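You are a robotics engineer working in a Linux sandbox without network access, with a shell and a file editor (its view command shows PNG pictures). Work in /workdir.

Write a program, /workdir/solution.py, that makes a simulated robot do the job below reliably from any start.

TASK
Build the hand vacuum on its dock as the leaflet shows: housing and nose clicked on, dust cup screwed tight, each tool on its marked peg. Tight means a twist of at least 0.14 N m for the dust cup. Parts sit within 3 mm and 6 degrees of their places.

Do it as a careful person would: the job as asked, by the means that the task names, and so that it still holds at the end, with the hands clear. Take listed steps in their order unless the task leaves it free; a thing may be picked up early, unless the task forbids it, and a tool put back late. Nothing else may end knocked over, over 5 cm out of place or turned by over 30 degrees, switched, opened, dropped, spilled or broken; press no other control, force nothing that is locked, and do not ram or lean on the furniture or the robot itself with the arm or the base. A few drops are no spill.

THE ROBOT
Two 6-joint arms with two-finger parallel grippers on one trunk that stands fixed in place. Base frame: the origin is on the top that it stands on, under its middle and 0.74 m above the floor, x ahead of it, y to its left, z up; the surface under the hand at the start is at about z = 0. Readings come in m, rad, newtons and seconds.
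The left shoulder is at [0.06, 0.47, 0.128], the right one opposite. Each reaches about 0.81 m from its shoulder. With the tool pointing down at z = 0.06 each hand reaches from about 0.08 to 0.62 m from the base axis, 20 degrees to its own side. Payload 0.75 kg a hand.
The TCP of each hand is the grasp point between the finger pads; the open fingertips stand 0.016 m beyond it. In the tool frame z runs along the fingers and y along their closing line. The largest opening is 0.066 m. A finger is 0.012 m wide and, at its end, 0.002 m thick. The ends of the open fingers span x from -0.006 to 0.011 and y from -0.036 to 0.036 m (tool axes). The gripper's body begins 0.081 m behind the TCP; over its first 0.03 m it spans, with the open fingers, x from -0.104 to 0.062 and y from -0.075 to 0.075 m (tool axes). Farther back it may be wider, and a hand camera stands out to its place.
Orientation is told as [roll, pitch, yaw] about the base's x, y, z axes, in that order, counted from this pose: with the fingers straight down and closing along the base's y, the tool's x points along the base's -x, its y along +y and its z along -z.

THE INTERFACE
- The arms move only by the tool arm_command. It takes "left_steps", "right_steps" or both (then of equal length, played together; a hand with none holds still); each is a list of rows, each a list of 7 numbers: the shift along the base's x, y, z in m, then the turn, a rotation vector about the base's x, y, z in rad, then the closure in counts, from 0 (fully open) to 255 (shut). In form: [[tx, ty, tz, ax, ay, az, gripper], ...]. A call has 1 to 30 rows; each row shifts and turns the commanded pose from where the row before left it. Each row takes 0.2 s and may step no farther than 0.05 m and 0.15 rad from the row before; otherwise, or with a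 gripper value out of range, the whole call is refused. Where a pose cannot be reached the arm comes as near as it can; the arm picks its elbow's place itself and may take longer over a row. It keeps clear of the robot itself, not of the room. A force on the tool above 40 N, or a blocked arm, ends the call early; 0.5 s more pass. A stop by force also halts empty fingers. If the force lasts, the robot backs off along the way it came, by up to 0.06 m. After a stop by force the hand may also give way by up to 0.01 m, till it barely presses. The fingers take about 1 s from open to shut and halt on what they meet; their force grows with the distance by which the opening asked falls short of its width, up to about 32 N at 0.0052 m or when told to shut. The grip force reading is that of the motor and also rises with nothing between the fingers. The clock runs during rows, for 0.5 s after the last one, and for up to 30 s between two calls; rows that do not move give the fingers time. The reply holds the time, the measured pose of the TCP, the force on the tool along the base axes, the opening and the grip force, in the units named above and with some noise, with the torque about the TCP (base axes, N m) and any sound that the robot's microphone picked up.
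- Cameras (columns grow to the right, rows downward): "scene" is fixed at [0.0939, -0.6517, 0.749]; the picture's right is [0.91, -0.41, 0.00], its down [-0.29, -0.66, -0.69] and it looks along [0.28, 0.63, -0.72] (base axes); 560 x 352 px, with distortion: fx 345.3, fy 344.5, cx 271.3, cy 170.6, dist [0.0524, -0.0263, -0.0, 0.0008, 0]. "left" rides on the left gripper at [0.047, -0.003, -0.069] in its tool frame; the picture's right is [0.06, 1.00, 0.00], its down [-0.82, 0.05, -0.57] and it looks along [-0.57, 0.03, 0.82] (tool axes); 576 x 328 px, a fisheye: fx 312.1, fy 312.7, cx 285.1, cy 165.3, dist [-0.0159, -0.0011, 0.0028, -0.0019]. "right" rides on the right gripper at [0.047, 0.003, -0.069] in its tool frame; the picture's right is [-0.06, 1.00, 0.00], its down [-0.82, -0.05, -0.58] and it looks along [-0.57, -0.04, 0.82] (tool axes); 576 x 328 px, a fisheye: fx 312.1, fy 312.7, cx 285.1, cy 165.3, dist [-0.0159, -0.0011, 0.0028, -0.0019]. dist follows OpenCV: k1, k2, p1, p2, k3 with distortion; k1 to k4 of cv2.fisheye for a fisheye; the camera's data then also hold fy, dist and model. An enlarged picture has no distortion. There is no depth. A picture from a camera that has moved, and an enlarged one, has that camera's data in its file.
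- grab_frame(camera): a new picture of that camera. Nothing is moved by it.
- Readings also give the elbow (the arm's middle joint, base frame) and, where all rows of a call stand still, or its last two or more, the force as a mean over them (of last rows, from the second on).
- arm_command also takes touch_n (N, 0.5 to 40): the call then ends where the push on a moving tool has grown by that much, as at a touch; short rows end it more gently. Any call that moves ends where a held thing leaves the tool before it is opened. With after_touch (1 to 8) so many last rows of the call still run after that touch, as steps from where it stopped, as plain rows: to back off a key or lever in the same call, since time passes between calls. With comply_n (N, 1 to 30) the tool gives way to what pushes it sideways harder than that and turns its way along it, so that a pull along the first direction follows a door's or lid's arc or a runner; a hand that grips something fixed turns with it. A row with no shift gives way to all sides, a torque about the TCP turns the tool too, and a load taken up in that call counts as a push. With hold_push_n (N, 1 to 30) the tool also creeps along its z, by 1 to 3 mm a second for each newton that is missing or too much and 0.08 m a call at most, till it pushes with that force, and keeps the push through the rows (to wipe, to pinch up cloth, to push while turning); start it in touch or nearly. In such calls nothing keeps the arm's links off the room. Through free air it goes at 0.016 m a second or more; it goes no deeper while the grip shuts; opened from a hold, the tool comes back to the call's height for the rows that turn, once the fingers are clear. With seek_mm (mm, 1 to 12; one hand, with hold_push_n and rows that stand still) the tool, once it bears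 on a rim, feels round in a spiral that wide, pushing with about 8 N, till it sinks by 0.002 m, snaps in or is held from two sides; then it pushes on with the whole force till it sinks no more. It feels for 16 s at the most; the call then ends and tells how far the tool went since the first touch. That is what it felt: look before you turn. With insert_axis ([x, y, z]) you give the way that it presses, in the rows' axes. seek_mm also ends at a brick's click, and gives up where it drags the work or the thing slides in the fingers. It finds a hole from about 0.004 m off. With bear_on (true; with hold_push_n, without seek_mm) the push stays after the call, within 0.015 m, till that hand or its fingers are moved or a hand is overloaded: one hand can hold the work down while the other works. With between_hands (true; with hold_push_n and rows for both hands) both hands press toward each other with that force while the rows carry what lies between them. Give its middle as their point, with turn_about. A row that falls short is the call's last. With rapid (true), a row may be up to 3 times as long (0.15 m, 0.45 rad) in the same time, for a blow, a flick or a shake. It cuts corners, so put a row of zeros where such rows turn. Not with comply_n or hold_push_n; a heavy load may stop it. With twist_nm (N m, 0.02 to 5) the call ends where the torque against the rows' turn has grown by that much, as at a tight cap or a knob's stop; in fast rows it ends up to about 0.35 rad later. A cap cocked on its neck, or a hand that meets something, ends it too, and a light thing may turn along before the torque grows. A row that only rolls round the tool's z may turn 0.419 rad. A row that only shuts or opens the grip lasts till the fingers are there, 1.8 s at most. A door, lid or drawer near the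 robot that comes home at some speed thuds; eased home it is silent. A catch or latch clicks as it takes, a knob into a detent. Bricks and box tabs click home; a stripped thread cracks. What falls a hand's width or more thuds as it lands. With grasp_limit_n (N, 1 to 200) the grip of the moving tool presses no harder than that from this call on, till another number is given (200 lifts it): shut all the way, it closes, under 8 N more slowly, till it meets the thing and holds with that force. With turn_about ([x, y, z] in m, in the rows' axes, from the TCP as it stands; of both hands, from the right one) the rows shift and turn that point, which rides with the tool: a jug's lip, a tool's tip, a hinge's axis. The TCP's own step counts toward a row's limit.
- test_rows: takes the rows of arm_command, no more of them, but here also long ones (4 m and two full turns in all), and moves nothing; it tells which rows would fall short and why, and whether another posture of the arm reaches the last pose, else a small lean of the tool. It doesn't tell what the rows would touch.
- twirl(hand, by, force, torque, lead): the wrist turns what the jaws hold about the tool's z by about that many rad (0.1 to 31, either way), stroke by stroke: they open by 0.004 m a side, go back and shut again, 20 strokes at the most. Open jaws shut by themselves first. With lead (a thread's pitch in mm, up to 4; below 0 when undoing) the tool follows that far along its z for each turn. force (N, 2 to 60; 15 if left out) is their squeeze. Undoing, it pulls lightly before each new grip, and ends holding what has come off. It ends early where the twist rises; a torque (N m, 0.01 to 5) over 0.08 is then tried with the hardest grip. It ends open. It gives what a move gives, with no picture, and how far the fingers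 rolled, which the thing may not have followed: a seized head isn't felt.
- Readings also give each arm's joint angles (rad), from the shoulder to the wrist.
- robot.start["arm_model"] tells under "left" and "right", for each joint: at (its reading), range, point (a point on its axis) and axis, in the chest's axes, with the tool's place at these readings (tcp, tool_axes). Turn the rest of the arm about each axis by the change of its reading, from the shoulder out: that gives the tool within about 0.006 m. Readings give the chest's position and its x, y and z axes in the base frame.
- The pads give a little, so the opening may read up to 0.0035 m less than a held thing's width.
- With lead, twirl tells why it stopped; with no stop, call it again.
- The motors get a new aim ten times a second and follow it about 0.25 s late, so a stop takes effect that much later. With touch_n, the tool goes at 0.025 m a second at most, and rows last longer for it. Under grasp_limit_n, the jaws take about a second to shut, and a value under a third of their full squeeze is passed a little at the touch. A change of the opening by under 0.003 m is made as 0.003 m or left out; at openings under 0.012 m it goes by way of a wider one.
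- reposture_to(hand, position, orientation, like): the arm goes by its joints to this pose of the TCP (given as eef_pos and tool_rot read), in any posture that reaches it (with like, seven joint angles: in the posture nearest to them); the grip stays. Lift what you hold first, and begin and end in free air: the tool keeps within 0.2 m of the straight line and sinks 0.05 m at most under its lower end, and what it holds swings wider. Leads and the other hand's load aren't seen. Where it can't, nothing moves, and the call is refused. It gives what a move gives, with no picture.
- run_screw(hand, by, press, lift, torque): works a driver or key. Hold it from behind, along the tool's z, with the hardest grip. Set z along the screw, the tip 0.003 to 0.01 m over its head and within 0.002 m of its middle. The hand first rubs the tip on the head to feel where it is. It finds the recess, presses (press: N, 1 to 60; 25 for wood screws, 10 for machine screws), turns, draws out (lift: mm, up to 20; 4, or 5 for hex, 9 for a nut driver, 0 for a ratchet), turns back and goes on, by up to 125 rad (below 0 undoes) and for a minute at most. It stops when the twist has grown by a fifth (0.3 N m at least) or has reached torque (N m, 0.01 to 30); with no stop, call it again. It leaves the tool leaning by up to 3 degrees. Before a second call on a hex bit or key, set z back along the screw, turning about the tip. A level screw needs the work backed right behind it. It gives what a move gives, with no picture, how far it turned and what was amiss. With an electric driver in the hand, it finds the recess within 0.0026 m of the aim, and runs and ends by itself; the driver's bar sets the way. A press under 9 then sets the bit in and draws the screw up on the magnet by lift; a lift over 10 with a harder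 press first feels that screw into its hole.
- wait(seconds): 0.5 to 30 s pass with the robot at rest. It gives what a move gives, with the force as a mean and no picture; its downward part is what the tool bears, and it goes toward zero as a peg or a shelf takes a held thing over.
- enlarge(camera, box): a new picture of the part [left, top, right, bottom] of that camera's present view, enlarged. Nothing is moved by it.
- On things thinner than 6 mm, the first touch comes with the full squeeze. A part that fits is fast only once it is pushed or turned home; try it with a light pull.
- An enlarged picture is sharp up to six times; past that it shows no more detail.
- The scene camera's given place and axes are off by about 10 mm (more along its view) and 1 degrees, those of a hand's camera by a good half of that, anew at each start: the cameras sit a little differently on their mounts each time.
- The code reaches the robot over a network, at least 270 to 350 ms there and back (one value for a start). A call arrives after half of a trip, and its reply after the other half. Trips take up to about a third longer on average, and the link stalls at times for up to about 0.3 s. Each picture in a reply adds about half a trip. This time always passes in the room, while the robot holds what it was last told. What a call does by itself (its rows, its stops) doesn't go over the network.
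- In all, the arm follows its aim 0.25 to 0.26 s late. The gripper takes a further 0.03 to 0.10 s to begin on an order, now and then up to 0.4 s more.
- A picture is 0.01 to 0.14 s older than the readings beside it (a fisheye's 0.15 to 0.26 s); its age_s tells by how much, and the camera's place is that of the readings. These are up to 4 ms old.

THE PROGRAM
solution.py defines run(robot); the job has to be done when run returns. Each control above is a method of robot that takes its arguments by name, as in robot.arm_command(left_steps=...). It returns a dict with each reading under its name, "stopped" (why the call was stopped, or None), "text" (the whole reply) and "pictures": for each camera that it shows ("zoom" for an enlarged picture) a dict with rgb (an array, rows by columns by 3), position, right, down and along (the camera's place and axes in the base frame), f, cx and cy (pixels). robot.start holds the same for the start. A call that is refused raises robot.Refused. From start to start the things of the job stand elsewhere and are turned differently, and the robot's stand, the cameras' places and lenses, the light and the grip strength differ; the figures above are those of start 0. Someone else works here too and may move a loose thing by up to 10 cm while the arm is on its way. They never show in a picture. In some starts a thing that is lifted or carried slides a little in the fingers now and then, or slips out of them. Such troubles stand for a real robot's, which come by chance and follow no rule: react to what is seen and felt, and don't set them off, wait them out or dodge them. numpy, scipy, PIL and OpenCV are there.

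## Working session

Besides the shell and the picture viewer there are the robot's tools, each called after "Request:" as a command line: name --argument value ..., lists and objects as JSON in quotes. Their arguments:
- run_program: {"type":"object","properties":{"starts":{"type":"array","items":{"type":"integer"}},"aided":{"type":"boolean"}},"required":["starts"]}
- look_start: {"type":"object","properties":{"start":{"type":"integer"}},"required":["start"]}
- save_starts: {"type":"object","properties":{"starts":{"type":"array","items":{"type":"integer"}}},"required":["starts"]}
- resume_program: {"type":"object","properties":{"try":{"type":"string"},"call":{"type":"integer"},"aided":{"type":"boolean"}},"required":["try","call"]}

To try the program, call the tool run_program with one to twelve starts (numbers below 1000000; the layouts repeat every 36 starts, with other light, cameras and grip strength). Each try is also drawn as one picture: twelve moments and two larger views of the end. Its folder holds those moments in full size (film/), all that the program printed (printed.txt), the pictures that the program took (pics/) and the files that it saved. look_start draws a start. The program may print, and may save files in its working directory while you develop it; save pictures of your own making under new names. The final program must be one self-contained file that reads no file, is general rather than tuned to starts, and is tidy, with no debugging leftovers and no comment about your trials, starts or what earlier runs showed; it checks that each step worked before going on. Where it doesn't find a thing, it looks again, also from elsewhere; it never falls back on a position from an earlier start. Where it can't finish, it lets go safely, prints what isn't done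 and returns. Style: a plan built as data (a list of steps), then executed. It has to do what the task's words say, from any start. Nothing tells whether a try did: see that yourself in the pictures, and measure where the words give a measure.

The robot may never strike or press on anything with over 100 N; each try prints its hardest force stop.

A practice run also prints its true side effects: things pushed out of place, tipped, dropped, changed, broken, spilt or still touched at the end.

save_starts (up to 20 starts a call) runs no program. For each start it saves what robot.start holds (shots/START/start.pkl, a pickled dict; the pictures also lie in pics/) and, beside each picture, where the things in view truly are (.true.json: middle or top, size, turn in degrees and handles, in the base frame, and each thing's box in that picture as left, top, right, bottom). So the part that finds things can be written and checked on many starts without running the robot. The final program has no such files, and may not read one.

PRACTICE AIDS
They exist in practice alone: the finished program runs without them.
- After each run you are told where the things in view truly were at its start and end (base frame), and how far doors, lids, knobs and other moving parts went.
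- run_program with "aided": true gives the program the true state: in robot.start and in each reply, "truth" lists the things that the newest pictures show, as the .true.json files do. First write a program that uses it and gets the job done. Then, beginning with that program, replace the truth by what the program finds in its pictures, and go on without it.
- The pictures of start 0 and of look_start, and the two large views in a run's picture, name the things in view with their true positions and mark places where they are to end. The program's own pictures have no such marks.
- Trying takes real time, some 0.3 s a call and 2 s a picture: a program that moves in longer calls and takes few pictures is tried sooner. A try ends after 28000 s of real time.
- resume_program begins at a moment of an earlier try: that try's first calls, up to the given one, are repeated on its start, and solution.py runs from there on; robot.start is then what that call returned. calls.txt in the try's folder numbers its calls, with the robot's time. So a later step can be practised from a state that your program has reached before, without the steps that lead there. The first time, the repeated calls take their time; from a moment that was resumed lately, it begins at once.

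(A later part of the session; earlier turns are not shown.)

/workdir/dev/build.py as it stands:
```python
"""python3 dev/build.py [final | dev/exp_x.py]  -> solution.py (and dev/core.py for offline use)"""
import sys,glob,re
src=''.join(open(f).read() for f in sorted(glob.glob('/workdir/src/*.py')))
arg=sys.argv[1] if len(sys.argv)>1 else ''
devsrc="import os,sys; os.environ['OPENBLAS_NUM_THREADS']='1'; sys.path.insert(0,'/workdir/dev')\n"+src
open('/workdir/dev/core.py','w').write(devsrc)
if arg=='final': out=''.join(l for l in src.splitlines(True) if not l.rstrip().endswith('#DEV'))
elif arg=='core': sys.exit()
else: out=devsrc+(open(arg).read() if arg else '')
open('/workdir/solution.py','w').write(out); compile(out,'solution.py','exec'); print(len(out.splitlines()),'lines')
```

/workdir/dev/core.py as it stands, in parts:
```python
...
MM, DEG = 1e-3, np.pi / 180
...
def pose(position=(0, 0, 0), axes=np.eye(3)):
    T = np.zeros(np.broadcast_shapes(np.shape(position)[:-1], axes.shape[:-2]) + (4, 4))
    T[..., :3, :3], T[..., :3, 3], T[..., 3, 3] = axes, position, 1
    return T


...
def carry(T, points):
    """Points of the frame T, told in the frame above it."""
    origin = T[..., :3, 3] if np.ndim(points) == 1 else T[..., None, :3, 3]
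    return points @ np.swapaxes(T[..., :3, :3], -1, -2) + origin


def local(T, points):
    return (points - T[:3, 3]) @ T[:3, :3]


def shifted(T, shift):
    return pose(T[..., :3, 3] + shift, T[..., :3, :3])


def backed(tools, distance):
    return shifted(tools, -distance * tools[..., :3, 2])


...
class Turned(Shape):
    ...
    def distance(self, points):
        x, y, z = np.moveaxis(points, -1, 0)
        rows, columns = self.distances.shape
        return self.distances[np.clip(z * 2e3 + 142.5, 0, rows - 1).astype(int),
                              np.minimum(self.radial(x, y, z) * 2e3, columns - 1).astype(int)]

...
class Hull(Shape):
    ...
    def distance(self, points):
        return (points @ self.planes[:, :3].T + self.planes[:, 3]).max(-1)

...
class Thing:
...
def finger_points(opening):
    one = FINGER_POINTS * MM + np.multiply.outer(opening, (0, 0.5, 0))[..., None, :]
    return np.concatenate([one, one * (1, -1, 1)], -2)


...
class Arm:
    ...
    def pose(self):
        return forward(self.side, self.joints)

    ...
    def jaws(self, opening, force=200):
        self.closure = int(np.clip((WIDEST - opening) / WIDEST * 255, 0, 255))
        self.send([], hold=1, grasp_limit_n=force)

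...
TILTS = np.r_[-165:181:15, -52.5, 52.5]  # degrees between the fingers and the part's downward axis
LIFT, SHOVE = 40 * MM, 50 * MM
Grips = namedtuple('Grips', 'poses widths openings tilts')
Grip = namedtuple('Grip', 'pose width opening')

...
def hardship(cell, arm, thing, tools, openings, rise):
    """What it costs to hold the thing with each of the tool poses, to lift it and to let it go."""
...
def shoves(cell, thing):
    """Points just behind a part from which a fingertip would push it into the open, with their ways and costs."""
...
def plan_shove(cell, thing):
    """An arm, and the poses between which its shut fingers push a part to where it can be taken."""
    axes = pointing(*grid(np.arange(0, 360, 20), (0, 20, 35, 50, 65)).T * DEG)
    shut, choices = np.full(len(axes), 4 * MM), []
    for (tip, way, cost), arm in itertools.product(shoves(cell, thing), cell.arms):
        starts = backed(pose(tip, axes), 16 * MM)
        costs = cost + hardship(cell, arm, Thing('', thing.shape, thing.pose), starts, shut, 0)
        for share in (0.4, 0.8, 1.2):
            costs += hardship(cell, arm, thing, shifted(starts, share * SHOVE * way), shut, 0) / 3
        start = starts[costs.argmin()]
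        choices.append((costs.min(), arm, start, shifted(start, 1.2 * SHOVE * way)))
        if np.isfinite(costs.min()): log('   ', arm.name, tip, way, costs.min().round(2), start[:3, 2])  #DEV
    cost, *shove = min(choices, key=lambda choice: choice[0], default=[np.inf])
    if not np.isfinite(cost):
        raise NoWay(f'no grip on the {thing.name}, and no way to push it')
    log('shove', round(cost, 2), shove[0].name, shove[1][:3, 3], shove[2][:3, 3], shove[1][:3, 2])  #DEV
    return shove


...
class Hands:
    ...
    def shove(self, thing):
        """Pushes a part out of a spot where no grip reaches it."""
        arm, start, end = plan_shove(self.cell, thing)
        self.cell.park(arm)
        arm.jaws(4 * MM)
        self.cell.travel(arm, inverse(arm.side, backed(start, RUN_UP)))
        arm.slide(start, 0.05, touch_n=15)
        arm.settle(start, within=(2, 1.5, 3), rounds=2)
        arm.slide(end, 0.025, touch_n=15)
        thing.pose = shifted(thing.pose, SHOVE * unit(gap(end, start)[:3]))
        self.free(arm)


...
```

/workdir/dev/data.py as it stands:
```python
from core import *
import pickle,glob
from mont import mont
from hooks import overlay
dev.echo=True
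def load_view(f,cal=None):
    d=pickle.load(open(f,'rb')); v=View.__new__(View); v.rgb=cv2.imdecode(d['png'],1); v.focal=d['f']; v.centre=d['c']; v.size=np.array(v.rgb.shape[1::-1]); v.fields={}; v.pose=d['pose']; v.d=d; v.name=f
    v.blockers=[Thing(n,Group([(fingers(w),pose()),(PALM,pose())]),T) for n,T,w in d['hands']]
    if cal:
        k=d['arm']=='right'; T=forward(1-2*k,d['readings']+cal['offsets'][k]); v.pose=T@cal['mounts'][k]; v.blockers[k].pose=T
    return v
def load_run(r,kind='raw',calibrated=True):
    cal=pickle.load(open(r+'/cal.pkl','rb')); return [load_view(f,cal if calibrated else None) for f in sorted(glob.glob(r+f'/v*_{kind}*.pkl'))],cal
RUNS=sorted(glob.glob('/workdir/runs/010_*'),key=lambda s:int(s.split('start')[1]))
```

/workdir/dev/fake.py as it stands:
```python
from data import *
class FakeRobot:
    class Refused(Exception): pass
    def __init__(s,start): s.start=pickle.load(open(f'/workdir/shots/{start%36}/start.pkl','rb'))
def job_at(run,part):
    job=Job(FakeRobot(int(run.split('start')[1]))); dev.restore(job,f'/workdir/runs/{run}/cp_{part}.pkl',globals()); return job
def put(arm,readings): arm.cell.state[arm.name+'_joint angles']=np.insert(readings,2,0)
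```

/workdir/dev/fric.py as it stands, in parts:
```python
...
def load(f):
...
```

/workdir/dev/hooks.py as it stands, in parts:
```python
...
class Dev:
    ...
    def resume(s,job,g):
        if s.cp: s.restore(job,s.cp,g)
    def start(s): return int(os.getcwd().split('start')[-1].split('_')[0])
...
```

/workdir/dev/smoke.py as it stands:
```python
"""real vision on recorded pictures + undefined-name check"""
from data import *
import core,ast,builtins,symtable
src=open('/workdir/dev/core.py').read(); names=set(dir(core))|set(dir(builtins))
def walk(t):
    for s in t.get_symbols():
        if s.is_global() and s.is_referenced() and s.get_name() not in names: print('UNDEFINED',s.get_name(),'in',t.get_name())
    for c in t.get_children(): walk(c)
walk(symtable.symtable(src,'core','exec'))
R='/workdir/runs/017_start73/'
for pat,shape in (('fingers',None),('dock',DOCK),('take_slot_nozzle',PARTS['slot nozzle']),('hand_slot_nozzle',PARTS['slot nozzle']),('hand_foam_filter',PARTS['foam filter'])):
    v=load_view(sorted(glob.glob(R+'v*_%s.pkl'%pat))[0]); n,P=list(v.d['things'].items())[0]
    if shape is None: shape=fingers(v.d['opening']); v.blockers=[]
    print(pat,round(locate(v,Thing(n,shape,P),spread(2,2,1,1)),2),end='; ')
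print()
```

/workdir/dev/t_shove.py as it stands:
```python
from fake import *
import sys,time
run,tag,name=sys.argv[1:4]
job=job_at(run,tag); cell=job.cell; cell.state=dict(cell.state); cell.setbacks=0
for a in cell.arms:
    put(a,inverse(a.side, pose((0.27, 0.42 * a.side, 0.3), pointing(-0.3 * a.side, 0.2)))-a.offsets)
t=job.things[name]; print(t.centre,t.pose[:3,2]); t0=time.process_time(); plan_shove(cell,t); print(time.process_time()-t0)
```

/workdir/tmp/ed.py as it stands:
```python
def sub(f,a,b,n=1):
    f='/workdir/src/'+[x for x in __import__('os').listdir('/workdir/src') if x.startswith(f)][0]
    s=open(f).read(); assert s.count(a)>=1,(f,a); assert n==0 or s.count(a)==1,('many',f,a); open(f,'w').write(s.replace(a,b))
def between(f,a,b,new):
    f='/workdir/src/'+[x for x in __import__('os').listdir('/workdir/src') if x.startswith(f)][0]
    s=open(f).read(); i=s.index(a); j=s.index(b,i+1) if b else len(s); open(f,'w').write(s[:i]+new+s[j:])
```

```bash
cd /workdir/tmp; cat > e1.py <<'EOF'
from ed import *
sub('h','''    shut, choices = np.full(len(axes), 4 * MM), []
    for (tip, way, cost), arm in itertools.product(shoves(cell, thing), cell.arms):
        starts = backed(pose(tip, axes), 16 * MM)
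        costs = cost + hardship(cell, arm, Thing('', thing.shape, thing.pose), starts, shut, 0)
        for share in (0.4, 0.8, 1.2):
            costs += hardship(cell, arm, thing, shifted(starts, share * SHOVE * way), shut, 0) / 3
''','''    points, choices = carry(pose(axes=axes), finger_points(SHUT)), []
    lowest = points[np.arange(len(axes)), points[..., 2].argmin(1)]
    for (tip, way, cost), arm in itertools.product(shoves(cell, thing), cell.arms):
        starts = pose(tip - lowest, axes)
        room = thing.shape.distance(local(thing.pose, carry(starts, finger_points(SHUT)))).min(1)
        costs = np.where(room > -3 * MM, cost + 100 * np.maximum(3 * MM - room, 0), np.inf)
        for share in (0, 0.4, 0.8, 1.2):
            tools = shifted(starts, share * SHOVE * way)
            costs += hardship(cell, arm, thing, tools, np.full(len(axes), SHUT), 0) / 2
''')
sub('h','LIFT, SHOVE = 40 * MM, 50 * MM\n','LIFT, SHOVE = 40 * MM, 50 * MM\nSHUT = 4 * MM  # opening of fingers that push\n')
sub('j','arm.jaws(4 * MM)','arm.jaws(SHUT)')
EOF
python3 e1.py; cd ..; python3 dev/build.py core; cd dev; python3 t_shove.py 022_start110 put_slot_nozzle_5 'slot nozzle'; cat hooks.py | head -60; cat exp_a.py
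```

```text
[ 0.4651 -0.0547  0.0217] [ 0.9967 -0.0058 -0.0805]
    left [ 0.4954 -0.0717  0.016 ] [0. 1. 0.] 5.13 [ 0.0996 -0.5649 -0.8192]
    left [ 0.4499 -0.0737  0.0324] [0. 1. 0.] 2.09 [-0.133  -0.7544 -0.6428]
    right [ 0.4499 -0.0737  0.0324] [0. 1. 0.] 2.12 [ 0.7198 -0.262  -0.6428]
    left [ 0.4347 -0.0737  0.0324] [0. 1. 0.] 2.36 [-0.133  -0.7544 -0.6428]
    right [ 0.4347 -0.0737  0.0324] [0. 1. 0.] 2.42 [ 0.7198 -0.262  -0.6428]
    left [ 0.505  -0.0706  0.016 ] [-0.3827  0.9239  0.    ] 2.95 [ 0.2868 -0.4967 -0.8192]
    left [ 0.4558 -0.0726  0.0324] [-0.3827  0.9239  0.    ] 1.24 [-0.133  -0.7544 -0.6428]
    right [ 0.4558 -0.0726  0.0324] [-0.3827  0.9239  0.    ] 1.25 [ 0.7198 -0.262  -0.6428]
    left [ 0.4393 -0.073   0.0324] [-0.3827  0.9239  0.    ] 1.57 [-0.133  -0.7544 -0.6428]
    right [ 0.4393 -0.073   0.0324] [-0.3827  0.9239  0.    ] 1.58 [ 0.7198 -0.262  -0.6428]
    left [ 0.514  -0.0652  0.016 ] [-0.7071  0.7071  0.    ] 2.77 [ 0.2868 -0.4967 -0.8192]
    left [ 0.5008 -0.0713  0.016 ] [-0.7071  0.7071  0.    ] 2.47 [ 0.2868 -0.4967 -0.8192]
    left [ 0.4632 -0.0721  0.0324] [-0.7071  0.7071  0.    ] 0.99 [ 0.133  -0.7544 -0.6428]
    right [ 0.4632 -0.0721  0.0324] [-0.7071  0.7071  0.    ] 1.17 [ 0.7198 -0.262  -0.6428]
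    left [ 0.4451 -0.0733  0.0324] [-0.7071  0.7071  0.    ] 1.22 [-0.133  -0.7544 -0.6428]
    right [ 0.4451 -0.0733  0.0324] [-0.7071  0.7071  0.    ] 1.44 [ 0.7198 -0.262  -0.6428]
    left [ 0.5141 -0.0539  0.016 ] [-0.9239  0.3827  0.    ] 2.96 [ 0.2868 -0.4967 -0.8192]
    left [ 0.5141 -0.0644  0.016 ] [-0.9239  0.3827  0.    ] 2.86 [ 0.2868 -0.4967 -0.8192]
    left [ 0.4789 -0.071   0.0324] [-0.9239  0.3827  0.    ] 1.56 [ 0.1574 -0.8925 -0.4226]
    right [ 0.4789 -0.071   0.0324] [-0.9239  0.3827  0.    ] 1.69 [ 0.8517 -0.31   -0.4226]
    left [ 0.4576 -0.0728  0.0324] [-0.9239  0.3827  0.    ] 1.8 [-0.133  -0.7544 -0.6428]
    right [ 0.4576 -0.0728  0.0324] [-0.9239  0.3827  0.    ] 2.02 [ 0.7198 -0.262  -0.6428]
    left [ 0.5151 -0.0457  0.016 ] [-1.  0.  0.] 8.18 [ 0.2868 -0.4967 -0.8192]
    left [ 0.5141 -0.0502  0.016 ] [-1.  0.  0.] 8.18 [ 0.2868 -0.4967 -0.8192]
shove 0.99 left [ 0.4602 -0.0667  0.0503] [ 0.4178 -0.0243  0.0503] [ 0.133  -0.7544 -0.6428]
3.7679987180000003
"""development hooks (stripped from the final program)"""
import os; os.environ['OPENBLAS_NUM_THREADS']='1'
import pickle,time,cv2,numpy as np,traceback,sys
np.set_printoptions(precision=4,suppress=True,linewidth=200)
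PLAIN={'stops so far','t','text','stopped','pictures','chest position','chest axes','truth'}
class Dev:
    n=0; t=0; k=0; truth=None; file=None; echo=False; cell=None; cp=None; stop_at=None; strokes=14; cps=0; troubles=0; most=99
    def grip(s,stroke): return 20
    def call(s,cell,control,arguments,reply):
        s.n+=1; s.t=reply.get('t',s.t); s.cell=cell
        if reply.get('truth'): s.truth={t['name']:t for t in reply['truth']}
        extra={k:v for k,v in reply.items() if k not in PLAIN and not k.startswith(('left_','right_')) and 'joints allow' not in k and 'it has an f' not in k}
        if reply.get('stopped') or extra: log('  !!',control,reply.get('stopped'),str(extra)[:400])
        s.reply=reply
    def told(s,name):
        if s.truth and name in s.truth: log('      truth',s.truth[name])
    def trouble(s):
        log('   at',[(f.name,f.lineno) for f in traceback.extract_tb(sys.exc_info()[2])]); s.troubles+=1
        if s.troubles>s.most: raise SystemError('too many troubles')
    def ending(s):
        import resource; log('peak MB',resource.getrusage(resource.RUSAGE_SELF).ru_maxrss//1024)
        if sys.exc_info()[0]: log(traceback.format_exc())
    def check(s,things):
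        import json,glob
        T={}
        for f in glob.glob('/workdir/shots/%d/pics/*.true.json'%(s.start()%36)):
            d=json.load(open(f)); d=d if isinstance(d,list) else d.get('things',d); T.update({t['name']:t for t in d})
        o=[]
        for n,t in T.items():
            if n.split()[0] in ('hand','charging'): continue
            if n not in things: o.append(n+' MISSING'); continue
            c=things[n].shape.corners@things[n].pose[:3,:3].T+things[n].pose[:3,3]; e=np.linalg.norm((c.min(0)+c.max(0))/2-t['centre'])*1e3; a=np.degrees(np.arccos(np.clip(things[n].pose[2,2],-1,1)))-(t.get('tilt') or 0)
            if e>16 or (abs(a)>12 and 'foam' not in n): o.append('%s off %.0f mm %.0f deg'%(n,e,a))
        log('survey check',o)
    def checkpoint(s,job,step):
        tag=(step.action+' '+step.part).strip().replace(' ','_')
        if os.path.exists('cp_%s.pkl'%tag): s.cps+=1; tag+='_%d'%s.cps
        arms=[{k:(v.name if k=='load' and v else tuple(v) if k=='grip' and v else v) for k,v in a.__dict__.items() if k!='cell'} for a in job.cell.arms]
        pickle.dump(dict(call=s.n,done=[(d.action,d.part) for d in job.done],things={k:t.pose for k,t in job.things.items() if isinstance(k,str)},arms=arms,heard=job.cell.heard,setbacks=job.cell.setbacks),open('cp_%s.pkl'%tag,'wb')); log('checkpoint',tag,'call',s.n)
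        if s.stop_at==(step.action,step.part): raise KeyboardInterrupt('planned stop') if 0 else SystemError('planned stop')
    def restore(s,job,f,g):
        d=pickle.load(open(f,'rb')); shapes=dict(g['PARTS'],dock=g['DOCK'],board=g['BOARD'],leaflet=g['LEAFLET']); job.things.clear(); s.n=d['call']
        job.done={p for p in g['PLAN'] if (p.action,p.part) in d.get('done',[])}; job.cell.heard=d.get('heard',''); job.cell.setbacks=d.get('setbacks',0)
        job.things.update({k:g['Thing'](k,shapes[k],p) for k,p in d['things'].items()})
        for a,v in zip(job.cell.arms,d['arms']): a.__dict__.update(v); a.load=job.things.get(a.load); a.grip=a.grip and g['Grip'](*a.grip)
    def resume(s,job,g):
        if s.cp: s.restore(job,s.cp,g)
    def start(s): return int(os.getcwd().split('start')[-1].split('_')[0])
dev=Dev()
def log(*a):
    if dev.echo: print(*a); return
    if dev.file is None: dev.file=open('log.txt','w')
    print('%4d %5.0f %4.0f'%(dev.n,dev.t,time.process_time()),*a,file=dev.file,flush=True)
def overlay(view,things,others=()):
    im=(255*(view.rgb[...,::-1]/255.)**0.7).astype(np.uint8).copy()
    for t in things:
        for u in view.trace(t,[*things,*others],spacing=8)[1]: cv2.circle(im,tuple(np.round(u*8).astype(int)),8,(0,0,255),-1,16,3)
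    return im
def keep(tag,view,things=(),others=(),**more):
    if dev.echo: return

dev.most = 5
exec(open('/workdir/dev/quiet.py').read())
```

```bash
cd /workdir; grep "checkpoint" runs/022_start110/log.txt | tail -8; cat dev/quiet.py; cat > dev/exp_b.py <<'EOF'
dev.most = 5
dev.cp = '/workdir/runs/022_start110/cp_put_slot_nozzle_5.pkl'
EOF
python3 dev/build.py core; python3 dev/smoke.py 2>&1 | tail -5; python3 dev/build.py dev/exp_b.py
```

```text
 335   727  134 checkpoint put_dust_cup call 335
 368   796  140 checkpoint screw_dust_cup call 368
 455   957  144 checkpoint put_nose_cone call 455
 485  1020  150 checkpoint click_nose_cone call 485
 501  1050  150 checkpoint put_slot_nozzle call 501
 548  1152  174 checkpoint put_slot_nozzle_3 call 548
 568  1212  188 checkpoint put_slot_nozzle_4 call 568
 580  1246  199 checkpoint put_slot_nozzle_5 call 580
import builtins
_said=[]
def print(*a): _said.append(' '.join(map(str,a)))
_run=run
def run(robot):
    try: _run(robot)
    except SystemError: pass
    except Exception as e: _said.append("CRASH %r"%e)
    left=[s[10:] for s in _said if s.startswith('Not done')]
    builtins.print('LEFT',len(left),left[:1],[s[9:70] if s.startswith('Set') else s for s in _said if not s.startswith(('Done','Not done'))])
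UNDEFINED y1 in top
UNDEFINED box in top
UNDEFINED place in top
UNDEFINED step in top
fingers 0.71; dock 0.54; take_slot_nozzle 0.61; hand_slot_nozzle 0.56; hand_foam_filter 0.31; 
2411 lines
```

Request:
resume_program --try "022_start110" --call 580

```text
start 110: the program crashed; ended at 1246 s after 0 calls; force stops 0; side effects: none; picture: runs/023_start110/film.png
truly, at the start (base frame, m): charging dock middle [0.427, -0.187, 0.029], turned -91.0 degrees; battery handle middle [0.24, 0.32, 0.047], turned -163.0 degrees; fan motor middle [0.197, 0.106, 0.032], turned -100.0 degrees; foam filter middle [0.458, 0.155, 0.023], turned 60.0 degrees; pleated filter middle [0.33, 0.343, 0.03], turned 136.0 degrees; mesh shroud middle [0.21, -0.143, 0.038], turned 112.0 degrees; slot nozzle middle [0.445, 0.079, 0.055], turned 81.0 degrees; dusting brush middle [0.295, -0.289, 0.038], turned 54.0 degrees; wide nozzle middle [0.538, -0.358, 0.012], turned 0.0 degrees; motor housing middle [0.337, 0.254, 0.037], turned -156.0 degrees; dust cup middle [0.19, -0.312, 0.037], turned -144.0 degrees; nose cone middle [0.285, -0.39, 0.03], turned 163.0 degrees; hand vacuum board middle [0.335, -0.03, 0.006], turned -90.0 degrees; hand vacuum leaflet middle [0.609, -0.049, 0.133], turned -89.0 degrees
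truly, at the end (base frame, m): charging dock middle [0.427, -0.187, 0.029], turned -90.0 degrees; battery handle middle [0.428, -0.121, 0.063], turned 87.0 degrees; fan motor middle [0.428, -0.121, 0.106], turned -115.0 degrees; foam filter middle [0.428, -0.121, 0.145], turned -24.0 degrees; pleated filter middle [0.428, -0.121, 0.174], turned 165.0 degrees; mesh shroud middle [0.429, -0.121, 0.172], turned 111.0 degrees; slot nozzle middle [0.464, -0.054, 0.023], turned -97.0 degrees; dusting brush middle [0.295, -0.289, 0.038], turned 54.0 degrees; wide nozzle middle [0.538, -0.358, 0.012], turned 0.0 degrees; motor housing middle [0.428, -0.121, 0.127], turned 103.0 degrees; dust cup middle [0.428, -0.121, 0.178], turned -72.0 degrees; nose cone middle [0.428, -0.121, 0.227], turned -109.0 degrees; hand vacuum board middle [0.335, -0.03, 0.006], turned -90.0 degrees; hand vacuum leaflet middle [0.609, -0.049, 0.133], turned -89.0 degrees
Traceback (most recent call last):
  File "solution.py", line 2401, in run
    job = Job(robot)
  File "solution.py", line 2135, in __init__
    self.cell = Cell(robot)
                ~~~~^^^^^^^
  File "solution.py", line 992, in __init__
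    self.arms = [Arm(self, name) for name in ('left', 'right')]
                 ~~~^^^^^^^^^^^^
  File "solution.py", line 797, in __init__
    picture = cell.robot.start['pictures'][name]
              ~~~~~~~~~~~~~~~~~~~~~~~~~~~~^^^^^^
KeyError: 'left'
```

```bash
cd /workdir; ls dev; grep -n "pictures" dev/exp_*.py dev/build.py | head; tail -5 runs/022_start110/calls.txt | cut -c1-200; sed -n '578,582p' runs/022_start110/calls.txt | cut -c1-150
```

```text
__pycache__
build.py
calib_fit.py
calib_model.py
colstat.py
core.py
data.py
dockfit.py
dry.py
exp_a.py
exp_b.py
exp_survey.py
fake.py
fingfit.py
fit_prof.py
fric.py
gt.py
hooks.py
init_poses.py
leaffit.py
lib.py
mont.py
prof0.py
prof1.py
quiet.py
rough.py
sim.py
smoke.py
t_band.py
t_close.py
t_drift.py
t_edge.py
t_find.py
t_foam.py
t_mem.py
t_roll.py
t_shove.py
t_shove2.py
t_slot.py
t_swing.py
t_why.py
t_wide.py
t_yaw.py
vis.py
581 1249.8 s arm_command
582 1250.2 s enlarge
583 1256.8 s arm_command
584 1257.1 s enlarge
585 1270.2 s arm_command
578 1241.9 s enlarge
579 1245.6 s arm_command
580 1245.9 s enlarge
581 1249.8 s arm_command
582 1250.2 s enlarge
```

```bash
cd /workdir; cat > dev/resume.py <<'EOF'
_run0=run
def run(robot):
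    import pickle
    robot.start['pictures']=pickle.load(open('/workdir/shots/0/start.pkl','rb'))['pictures']
    _run0(robot)
EOF
cat > dev/exp_b.py <<'EOF'
dev.most = 5
dev.cp = '/workdir/runs/022_start110/cp_put_slot_nozzle_5.pkl'
exec(open('/workdir/dev/resume.py').read())
EOF
python3 dev/build.py dev/exp_b.py
```

```text
2412 lines
```

Request:
resume_program --try "022_start110" --call 580

```text
start 110: the program ran to its end; ended at 1710 s after 195 calls; force stops 0; side effects: none; picture: runs/024_start110/film.png
truly, at the start (base frame, m): charging dock middle [0.427, -0.187, 0.029], turned -91.0 degrees; battery handle middle [0.24, 0.32, 0.047], turned -163.0 degrees; fan motor middle [0.197, 0.106, 0.032], turned -100.0 degrees; foam filter middle [0.458, 0.155, 0.023], turned 60.0 degrees; pleated filter middle [0.33, 0.343, 0.03], turned 136.0 degrees; mesh shroud middle [0.21, -0.143, 0.038], turned 112.0 degrees; slot nozzle middle [0.445, 0.079, 0.055], turned 81.0 degrees; dusting brush middle [0.295, -0.289, 0.038], turned 54.0 degrees; wide nozzle middle [0.538, -0.358, 0.012], turned 0.0 degrees; motor housing middle [0.337, 0.254, 0.037], turned -156.0 degrees; dust cup middle [0.19, -0.312, 0.037], turned -144.0 degrees; nose cone middle [0.285, -0.39, 0.03], turned 163.0 degrees; hand vacuum board middle [0.335, -0.03, 0.006], turned -90.0 degrees; hand vacuum leaflet middle [0.609, -0.049, 0.133], turned -89.0 degrees
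truly, at the end (base frame, m): charging dock middle [0.427, -0.187, 0.029], turned -90.0 degrees; battery handle middle [0.428, -0.121, 0.063], turned 87.0 degrees; mesh shroud middle [0.429, -0.121, 0.172], turned 111.0 degrees; slot nozzle middle [0.436, -0.189, 0.071], turned 90.0 degrees; dusting brush middle [0.435, -0.234, 0.054], turned -17.0 degrees; wide nozzle middle [0.434, -0.278, 0.057], turned -90.0 degrees; motor housing middle [0.428, -0.121, 0.127], turned 103.0 degrees; dust cup middle [0.428, -0.121, 0.178], turned -72.0 degrees; nose cone middle [0.428, -0.121, 0.227], turned -109.0 degrees
Done: put the slot nozzle on the dock
Done: put the dusting brush on the dock
Done: put the wide nozzle on the dock
Done: look over the work
```

```bash
cd /workdir; grep -v "follow\|kept\|checkpoint\|  spot\|stops so far\|settle" runs/024_start110/log.txt | grep -v "^.\{17\}  *\(left\|right\) \[" | cut -c1-200 | head -50
```

```text
 580     0    1 ===== put the slot nozzle on the dock
 584  1254    3 look slot nozzle [('slot', 39, 0.75, 95), ('slot', 36, 0.77, 96), ('slot', 33, 0.68, 105), ('slot', 32, 0.68, 76), ('slot', 32, 0.65, 91), ('slot', 25, 0.63, 30)]
 584  1254    3   fit [[0.43 0.14]] [ 0.4657 -0.0569  0.0186] 94.7
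 588  1261    7 search slot nozzle None [(array([ 0.464 , -0.0545,  0.0235]), np.float64(0.5367180749064423))]
 592  1276    9 look slot nozzle [('slot', 27, 0.59, 95), ('slot', 27, 0.58, 95), ('slot', 26, 0.57, 95), ('slot', 21, 0.47, 80), ('slot', 20, 0.45, 82), ('slot', 7, 0.16, 75)]
 592  1276    9   fit [[0.33 0.3 ]] [ 0.465  -0.0552  0.0219] 97.1
 592  1276   20 shove 1.71 left [ 0.4496 -0.073   0.0503] [ 0.4266 -0.0175  0.0503] [ 0.7198 -0.262  -0.6428]
 605  1323   21 look slot nozzle [('slot', 41, 0.83, 96), ('slot', 41, 0.89, 100), ('slot', 32, 0.67, 87), ('slot', 32, 0.66, 81), ('slot', 26, 0.54, 94), ('slot', 26, 0.62, 112)]
 605  1323   21   fit [[0.47 0.45]] [ 0.4616 -0.0303  0.0221] 98.2
 605  1323   30 plan 8.62 left tilt 120 [0.4012 0.1567 0.0266]
 609  1343   31 reach slot nozzle left score 0.41 share 0.42 [-0.5 -0.9  3.3  0.2  0.2  0.6]
 613  1351   31   shut 0.0252 for 0.026000000000000002 26.2
 615  1353   31   in hand 0.41 moved [ 0.6  0.2  0.1 -0.  -0.2 -0.1] width 0.0252
 615  1353   31   over 1.67
 617  1359   31   in hand 0.48 moved [ 0.1 -0.1  0.1  0.   0.1  0.2] width 0.0252
 619  1364   31     sink 4.5 off [ 1.4  0.7  4.   0.3 -0.   0.2] [ 0.32  0.7   1.89  0.01  0.02 -0.02]
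 620  1366   31     sink -6.0 off [ 1.9 -0.5  3.1 -0.7 -0.1  0.5] [-3.59  6.09 17.47  0.09  0.19 -0.01]
 623  1371   32   !! reset left
 628  1379   32 look slot nozzle [('slot', 35, 0.76, 98), ('slot', 29, 0.61, 94), ('slot', 28, 0.59, 94), ('slot', 21, 0.43, 94), ('slot', 20, 0.41, 94), ('slot', 2, 0.06, 0)]
 628  1379   33   fit [[0.46 0.56]] [0.3797 0.1179 0.024 ] 98.4
 628  1379   39 plan 3.06 left tilt 60 [0.3   0.04  0.012]
 631  1393   39 reach slot nozzle left score 0.57 share 0.72 [ 2.5  2.3  0.2  1.4 -0.8  0.2]
 634  1398   39   shut 0.0249 for 0.026000000000000002 26.0
 636  1401   39   in hand 0.56 moved [-0.4  0.8 -2.9  0.2 -0.7 -1.6] width 0.0249
 636  1401   39   over 1.42
 638  1409   40   in hand 0.56 moved [ 0.1 -0.  -0.2 -0.  -0.4  0. ] width 0.0249
 640  1413   40     sink 4.5 off [ 0.  -0.3  3.6  0.1 -0.3 -0.1] [ 0.42  0.74  2.42 -0.01 -0.04 -0.03]
 641  1415   40     sink -6.0 off [-0.2 -0.7  2.9 -0.5  0.3 -0.1] [-2.57  7.13 12.72  0.18  0.13  0.02]
 644  1420   40   !! reset left
 649  1429   41 look slot nozzle [('slot', 36, 0.87, 0), ('slot', 36, 0.86, 0), ('slot', 35, 0.86, 1), ('slot', 19, 0.44, 180), ('slot', 19, 0.43, 180), ('slot', 14, 0.31, 94)]
 649  1429   41   fit [[0.55 0.63]] [0.2987 0.0402 0.0561] 0.5
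 649  1429   41 plan 0.78 right tilt 45 direct
 653  1440   41 reach slot nozzle right score 0.66 share 0.94 [ 0.5  0.8 -1.7 -1.3  1.2  0. ]
 658  1449   41   shut 0.0246 for 0.025500000000000002 26.0
 660  1451   42   in hand 0.61 moved [ 2.  -0.3  1.2 -0.5 -0.5  0.5] width 0.0246
 660  1451   42   over 0.94
 666  1468   44   in hand 0.48 moved [ 0.1  0.1 -0.1 -0.1  0.7  0.1] width 0.0246
 666  1468   44   compare [[0.46, 0.56], [0.52, 0.55]] base moved [-0.8  0.  -0.7] lean 0.2
 666  1468   44    error [ 1.1 -0.4 29. ] lean 0.2 yaw 0.1
 667  1472   44     sink 19.5 off [ 1.8 -0.2 20.3  0.1 -0.4  0. ] [0.13 0.07 0.81 0.02 0.05 0.04]
 668  1474   44     sink 8.3 off [ 0.5  0.9  8.1  0.1 -0.2  0.2] [0.01 0.35 1.02 0.02 0.06 0.03]
 669  1475   44     sink -3.0 off [ 0.8  1.4  0.2  0.4 -0.2 -0.1] [-4.67 -4.91 10.05 -0.04  0.15  0.07]
 670  1477   44   short 0.2 
 674  1480   45   compare [[0.44, 0.53], [0.58, 0.5]] base moved [ 0.  -0.5 -0.9] lean 0.1
 674  1480   45    error [0.6 0.2 0.2] lean 0.1 yaw 0.1
 674  1480   45 ===== put the dusting brush on the dock
 675  1486   45   !! reset right
 680  1496   46 look dusting brush [('dust', 30, 0.65, 0), ('dust', 29, 0.64, 1), ('dust', 3, 0.07, 87), ('dust', 3, 0.07, 87), ('dust', 3, 0.06, 87), ('dust', 2, 0.05, 87)]
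 680  1496   46   fit [[0.33 0.31]] [ 0.2952 -0.2896  0.0386] 0.2
 680  1496   47 plan 0.15 right tilt 15 direct
```

View /workdir/runs/024_start110/film.png

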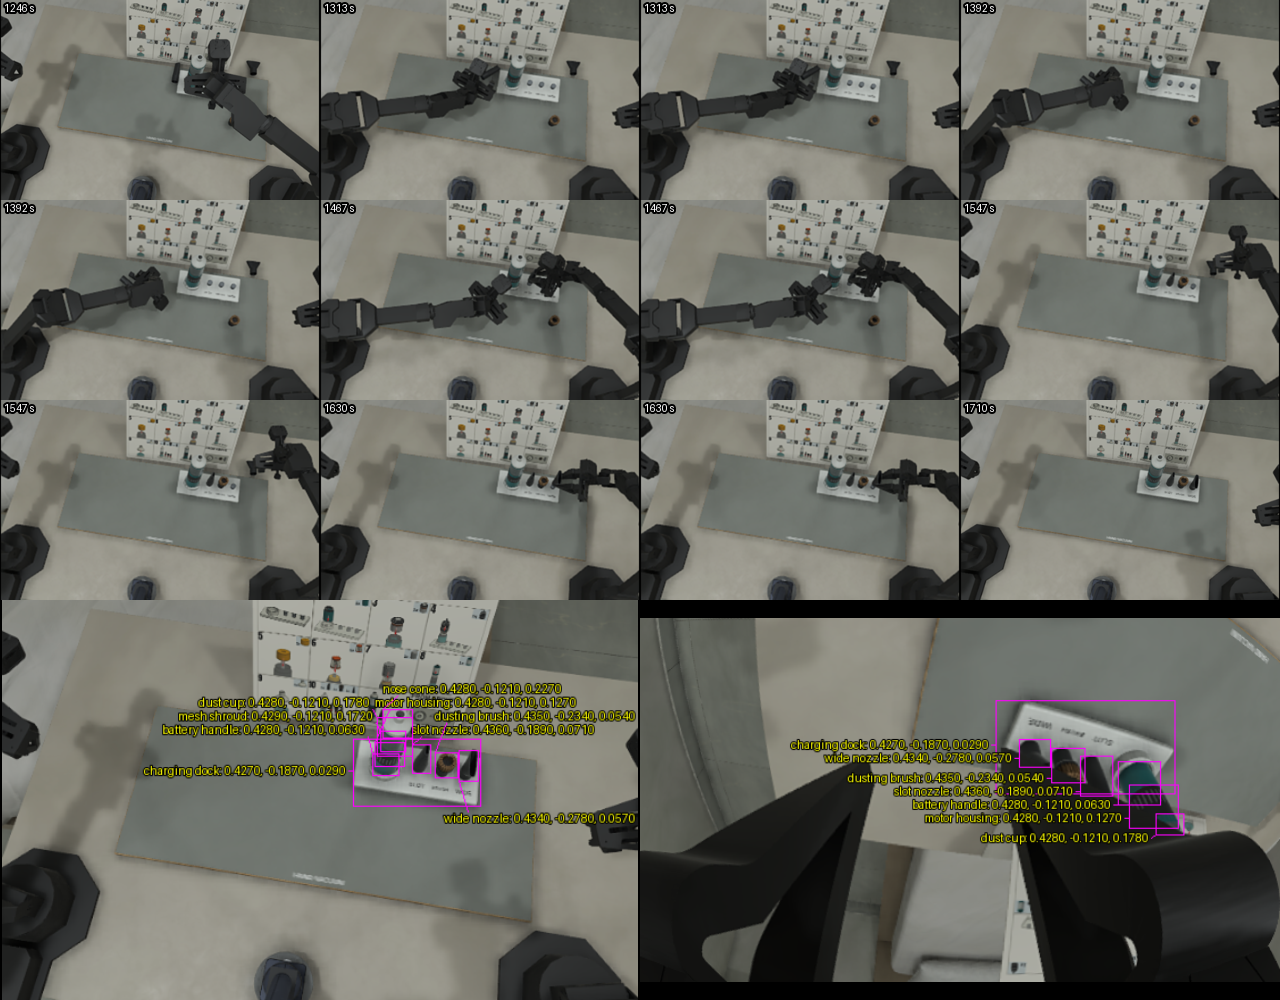

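```bash
cd /workdir; python3 dev/build.py core; (cd dev; time (python3 dry.py $(seq 0 17) > ../tmp/dry1.txt 2>&1 & python3 dry.py $(seq 18 35) > ../tmp/dry2.txt 2>&1; wait)); cat tmp/dry1.txt tmp/dry2.txt | cut -c1-200 | tail -40
```

```text
0 {} batt:l30(0.0) fan :l30(0.1) moto:l60(0.2)[r15 0.1] foam:l45(0.7) plea:l105>l45(0.5) mesh:r30(0.0) dust:r75(0.8)[l75 0.1][r30 by 120 0.8] nose:r30(0.0)[r25 0.1] slot:r30(0.3) dust:r45(0.4) wide:r3
1 {} batt:l30(0.0) fan :l30(0.0) moto:l45(0.0)[l15 0.1] foam:l15(0.6) plea:l30(0.0) mesh:r30(0.3) dust:r45(0.1)[r75 0.1][l15 by 120 0.8] nose:r30(0.0)[l15 0.1] slot:r45(0.1) dust:r30(0.0) wide:r30(0.0
2 {'dust cup': 18}r60> batt:l45(0.3) fan :r30(0.0) moto:l60(0.2)[r15 0.1] foam:l52(0.8) plea:l52(0.3) mesh:r30(0.0) dust:r30(0.1)[l75 0.1][r30 by 105 0.9] nose:r30(0.1)[r15 0.1] slot:r52(0.6) dust:r30
3 {} batt:r45(0.0) fan :l30(0.3) moto:l45(0.0)[r15 0.1] foam:l45(0.7) plea:l45(0.0) mesh:r75(0.5) dust:r75(0.4)[l75 0.1][r30 by 120 0.8] nose:r30(0.0)[r15 0.1] slot:r30(0.7) dust:r90>l45(0.4) wide:l52
4 {'dust cup': 11}r60> batt:l30(0.0) fan :l30(0.2) moto:l52(0.2)[r15 0.1] foam:r30(0.7) plea:l45(0.1) mesh:r30(0.0) dust:r30(0.1)[l90 0.1][r30 by 120 0.8] nose:r30(0.0)[r25 0.1] slot:r45(0.1) dust:r30
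5 {'motor housing': 13}l52> batt:l52(0.1) fan :l30(0.2) moto:l30(0.0)[l15 0.1] foam:l15(0.6) plea:l30(0.1) mesh:r90(1.1) dust:r45(0.2)[r90 0.1][l15 by 120 0.7] nose:r45(0.0)[l25 0.1] slot:r45(0.1) dus
6 {'dust cup': 0}r60> batt:l30(0.2) fan :l30(0.0) moto:l45(0.0)[l15 0.1] foam:l15(0.6) plea:l30(0.0) mesh:l30(0.0) dust:l45(0.1)[r75 0.1][l15 by 120 0.8] nose:r45(0.1)[l15 0.1] slot:r45(0.0) dust:r30(
7 {} batt:r30(0.0) fan :l45(0.1) moto:l52(0.1)[r15 0.1] foam:l45(0.7) plea:l45(0.0) mesh:r30(0.0) dust:r75(1.2)[l90 0.0][r0 by 120 0.6] nose:r30(0.0)[r15 0.1] slot:r52(0.1) dust:r52(1.3) wide:r105>r52
8 {'motor housing': 17}l45> batt:l30(0.0) fan :l30(0.0) moto:l30(0.0)[l15 0.1] foam:l15(0.6) plea:l30(0.0) mesh:l30(0.0) dust:r75(0.8)[r90 0.0][l30 by 120 0.8] nose:r45(0.1)[l25 0.1] slot:r45(0.1) dus
9 {} batt:r30(0.0) fan :r30(0.0) moto:l52(0.1)[r15 0.1] foam:l45(0.7) plea:l45(0.0) mesh:r30(0.0) dust:r45(0.1)[l75 0.1][r52 by 45 1.9] nose:r30(0.0)[r25 0.1] slot:r15(0.5) dust:r52(1.0) wide:r30(0.5)
10 {'motor housing': 0}l45> batt:l30(0.0) fan :l30(0.1) moto:l30(0.0)[l15 0.1] foam:r45(0.7) plea:l30(0.0) mesh:l45(0.0) dust:r60(0.3)[r75 0.1][l0 by 90 1.3] nose:r52(0.3)[l15 0.1] slot:r45(0.1) dust:
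11 {} batt:r30(0.0) fan :l52(0.4) moto:l52(0.2)[r15 0.1] foam:l60(0.9) plea:l60(0.4) mesh:r30(0.0) dust:r45(0.1)[l75 0.1][r30 by 105 0.9] nose:r30(0.0)[r15 0.1] slot:r45(0.0) dust:r45(0.3) wide:r15(0.
12 {} batt:l60(1.9) fan :l30(0.0) moto:l45(0.0)[l15 0.1] foam:l15(0.7) plea:l30(0.0) mesh:l30(0.0) dust:r45(0.4)[r75 0.1][l15 by 120 0.8] nose:r30(0.0)[l15 0.1] slot:l52(0.1) dust:r105>r45(0.7) wide:r
13 {} batt:l30(0.0) fan :l30(0.0) moto:l60(0.2)[l15 0.1] foam:l15(0.6) plea:l30(0.0) mesh:l30(0.0) dust:r75(1.2)[r75 0.1][l15 by 120 0.8] nose:r30(0.0)[l15 0.1] slot:r45(0.1) dust:r30(0.0) wide:r30(0.
14 {'dust cup': 5}r75> batt:l45(0.1) fan :l30(0.3) moto:l60(0.2)[r15 0.1] foam:l45(0.7) plea:l45(0.0) mesh:r30(0.0) dust:r45(0.1)[l75 0.1][r15 by 120 0.8] nose:r30(0.0)[r15 0.1] slot:r45(0.1) dust:r0(
15 {} batt:l15(0.3) fan :l30(0.0) moto:l45(0.4)[l15 0.1] foam:l0(0.5) plea:l30(0.0) mesh:r45(0.3) dust:r60(0.3)[r75 0.1][l15 by 120 0.8] nose:r45(0.0)[l15 0.1] slot:l60(0.2) dust:r105>r45(0.3) wide:r3
16 {} batt:l30(0.0) fan :l30(0.0) moto:l75(0.5)[r15 0.1] foam:r30(0.7) plea:l30(0.0) mesh:r90(0.8) dust:r45(0.1)[l90 0.1][r30 by 105 1.0] nose:r30(0.1)[l35 0.2] slot:r45(0.1) dust:r30(0.0) wide:r30(0.
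17 {} batt:l15(0.3) fan :l30(0.3) moto:l52(0.4)[l15 0.1] foam:l0(0.5) plea:l30(0.0) mesh:l30(0.0) dust:r52(0.1)[r75 0.1][l0 by 90 0.9] nose:r52(0.2)[l15 0.1] slot:r45(0.1) dust:r30(0.0) wide:r30(0.0) 
18 {} batt:l30(0.2) fan :l30(0.0) moto:l60(0.3)[l15 0.1] foam:l15(0.6) plea:l30(0.0) mesh:l30(0.0) dust:r60(0.7)[l75 0.1][r30 by 120 0.8] nose:r30(0.0)[l25 0.1] slot:r45(0.1) dust:r30(0.0) wide:r30(0.
19 {} batt:l30(0.0) fan :l30(0.0) moto:l52(0.2)[l15 0.1] foam:l15(0.6) plea:l30(0.0) mesh:l30(0.0) dust:r45(0.1)[r75 0.1][l15 by 120 0.8] nose:r30(0.0)[l15 0.1] slot:r45(0.0) dust:r30(0.0) wide:r105>r
20 {'motor housing': 19}l45> batt:l30(0.1) fan :l30(0.0) moto:l30(0.0)[l15 0.1] foam:l15(0.6) plea:l30(0.0) mesh:l30(0.0) dust:r60(0.2)[r75 0.1][l15 by 120 0.8] nose:r30(0.0)[l15 0.1] slot:r45(0.0) du
21 {} batt:r30(0.0) fan :l45(0.2) moto:l45(0.0)[l15 0.1] foam:l0(0.6) plea:l30(0.0) mesh:r30(0.0) dust:r45(1.0)[r75 0.1][l15 by 120 0.8] nose:r30(0.0)[l15 0.1] slot:r45(0.2) dust:r30(0.0) wide:r30(0.0
22 {} batt:l30(0.0) fan :l30(0.0) moto:l52(0.1)[r15 0.1] foam:l30(0.7) plea:l30(0.0) mesh:r30(0.0) dust:r45(0.1)[l90 0.1][r30 by 105 0.9] nose:r30(0.1)[l35 0.2] slot:r45(0.0) dust:r30(0.0) wide:r60(1.
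23 {} batt:l30(0.0) fan :l30(0.1) moto:l45(0.0)[l15 0.1] foam:r15(0.7) plea:l30(0.0) mesh:l30(0.0) dust:r52(0.1)[r75 0.1][l15 by 120 0.8] nose:r30(0.0)[l15 0.1] slot:r45(0.0) dust:r30(0.0) wide:r15(0.
24 {} batt:l30(0.0) fan :l30(0.0) moto:l52(0.1)[l15 0.1] foam:r15(0.7) plea:l30(0.0) mesh:l30(0.0) dust:r52(0.1)[r75 0.1][l15 by 120 0.8] nose:r30(0.0)[l15 0.1] slot:r45(0.1) dust:r30(0.0) wide:r30(0.
25 {'dust cup': 0}r60> batt:l30(0.0) fan :l30(0.0) moto:l45(0.3)[l15 0.1] foam:l15(0.6) plea:l30(0.0) mesh:r45(0.1) dust:r30(0.1)[r75 0.1][l30 by 120 0.8] nose:r30(0.1)[l15 0.1] slot:r45(0.1) dust:r13
26 {'dust cup': 0}r45> batt:l30(0.1) fan :l30(0.0) moto:l45(0.1)[l15 0.1] foam:r15(0.7) plea:l52(0.6) mesh:r30(0.0) dust:r30(0.2)[r75 0.1][l15 by 120 0.8] nose:r30(0.0)[l15 0.1] slot:r45(0.1) dust:r30
27 {'motor housing': 2}l45> batt:l30(0.0) fan :l30(0.2) moto:l30(0.0)[l15 0.1] foam:l15(0.6) plea:l30(0.0) mesh:r30(0.1) dust:r60(0.2)[r75 0.1][l60 by 45 2.0] nose:r45(0.0)[l25 0.1] slot:r45(0.0) dust
28 {} batt:r30(0.0) fan :l30(0.1) moto:l45(0.0)[l15 0.1] foam:l0(0.6) plea:l30(0.0) mesh:r45(0.1) dust:r90(1.4)[r75 0.1][l15 by 120 0.8] nose:r30(0.0)[l15 0.1] slot:r45(0.0) dust:r30(0.0) wide:r52(0.9
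29 {} batt:l30(0.1) fan :l30(0.1) moto:l52(0.1)[l15 0.1] foam:l15(0.6) plea:l90(2.1) mesh:r30(0.0) dust:r52(0.1)[r75 0.1][l60 by 45 2.3] nose:r30(0.0)[l25 0.1] slot:r45(0.0) dust:r30(0.0) wide:r30(0.0
30 {} batt:l30(0.0) fan :l30(0.2) moto:l45(0.0)[l15 0.1] foam:l0(0.5) plea:l30(0.0) mesh:l30(0.0) dust:r45(0.2)[r75 0.1][l15 by 120 0.8] nose:r30(0.0)[l15 0.1] slot:r45(0.1) dust:r30(0.0) wide:r30(0.0
31 {} batt:l30(0.2) fan :l52(0.1) moto:l45(0.0)[r15 0.1] foam:l30(0.7) plea:l30(0.0) mesh:r30(0.2) dust:r45(0.1)[l75 0.1][r15 by 120 0.8] nose:r30(0.0)[r15 0.1] slot:r45(0.1) dust:r30(0.1) wide:r60>r1
32 {} batt:l30(0.0) fan :l30(0.1) moto:l75(0.7)[l15 0.1] foam:l15(0.6) plea:l30(0.0) mesh:l30(0.0) dust:r45(0.1)[r75 0.1][l15 by 120 0.8] nose:r30(0.0)[l15 0.1] slot:r45(0.0) dust:r135>r45(0.3) wide:r
33 {} batt:l30(0.0) fan :l30(0.0) moto:l75(0.4)[l15 0.1] foam:l15(0.6) plea:l30(0.0) mesh:l30(0.0) dust:r60(0.3)[r90 0.0][l15 by 105 1.0] nose:r45(0.3)[l25 0.1] slot:r45(0.1) dust:r30(0.0) wide:r30(0.
34 {} batt:l60(0.4) fan :l30(0.0) moto:l45(0.0)[l15 0.1] foam:l0(0.5) plea:l30(0.0) mesh:r30(0.0) dust:r45(0.1)[r75 0.1][l15 by 120 0.8] nose:r30(0.0)[l15 0.1] slot:r45(0.1) dust:r30(0.0) wide:r15(0.1
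35 {} batt:r30(0.0) fan :l75(0.7) moto:l75(0.7)[l15 0.1] foam:l15(0.6) plea:l30(0.0) mesh:r75(0.8) dust:r75(0.8)[r75 0.1][l15 by 120 0.8] nose:r30(0.0)[l15 0.1] slot:r45(0.1) dust:r75(0.9) wide:r15(0.
real	3m44.259s
user	6m2.414s
sys	0m49.883s
```

```bash
cd /workdir; cat tmp/dry1.txt tmp/dry2.txt | grep -c "wide:"; grep -i "setback\|error\|noway\|fail\|trouble" tmp/dry1.txt tmp/dry2.txt | cut -c1-300 | head; python3 dev/smoke.py 2>&1 | tail -2; python3 dev/build.py dev/exp_a.py
```

```text
36
UNDEFINED step in top
fingers 0.71; dock 0.54; take_slot_nozzle 0.61; hand_slot_nozzle 0.56; hand_foam_filter 0.31; 
2412 lines
```

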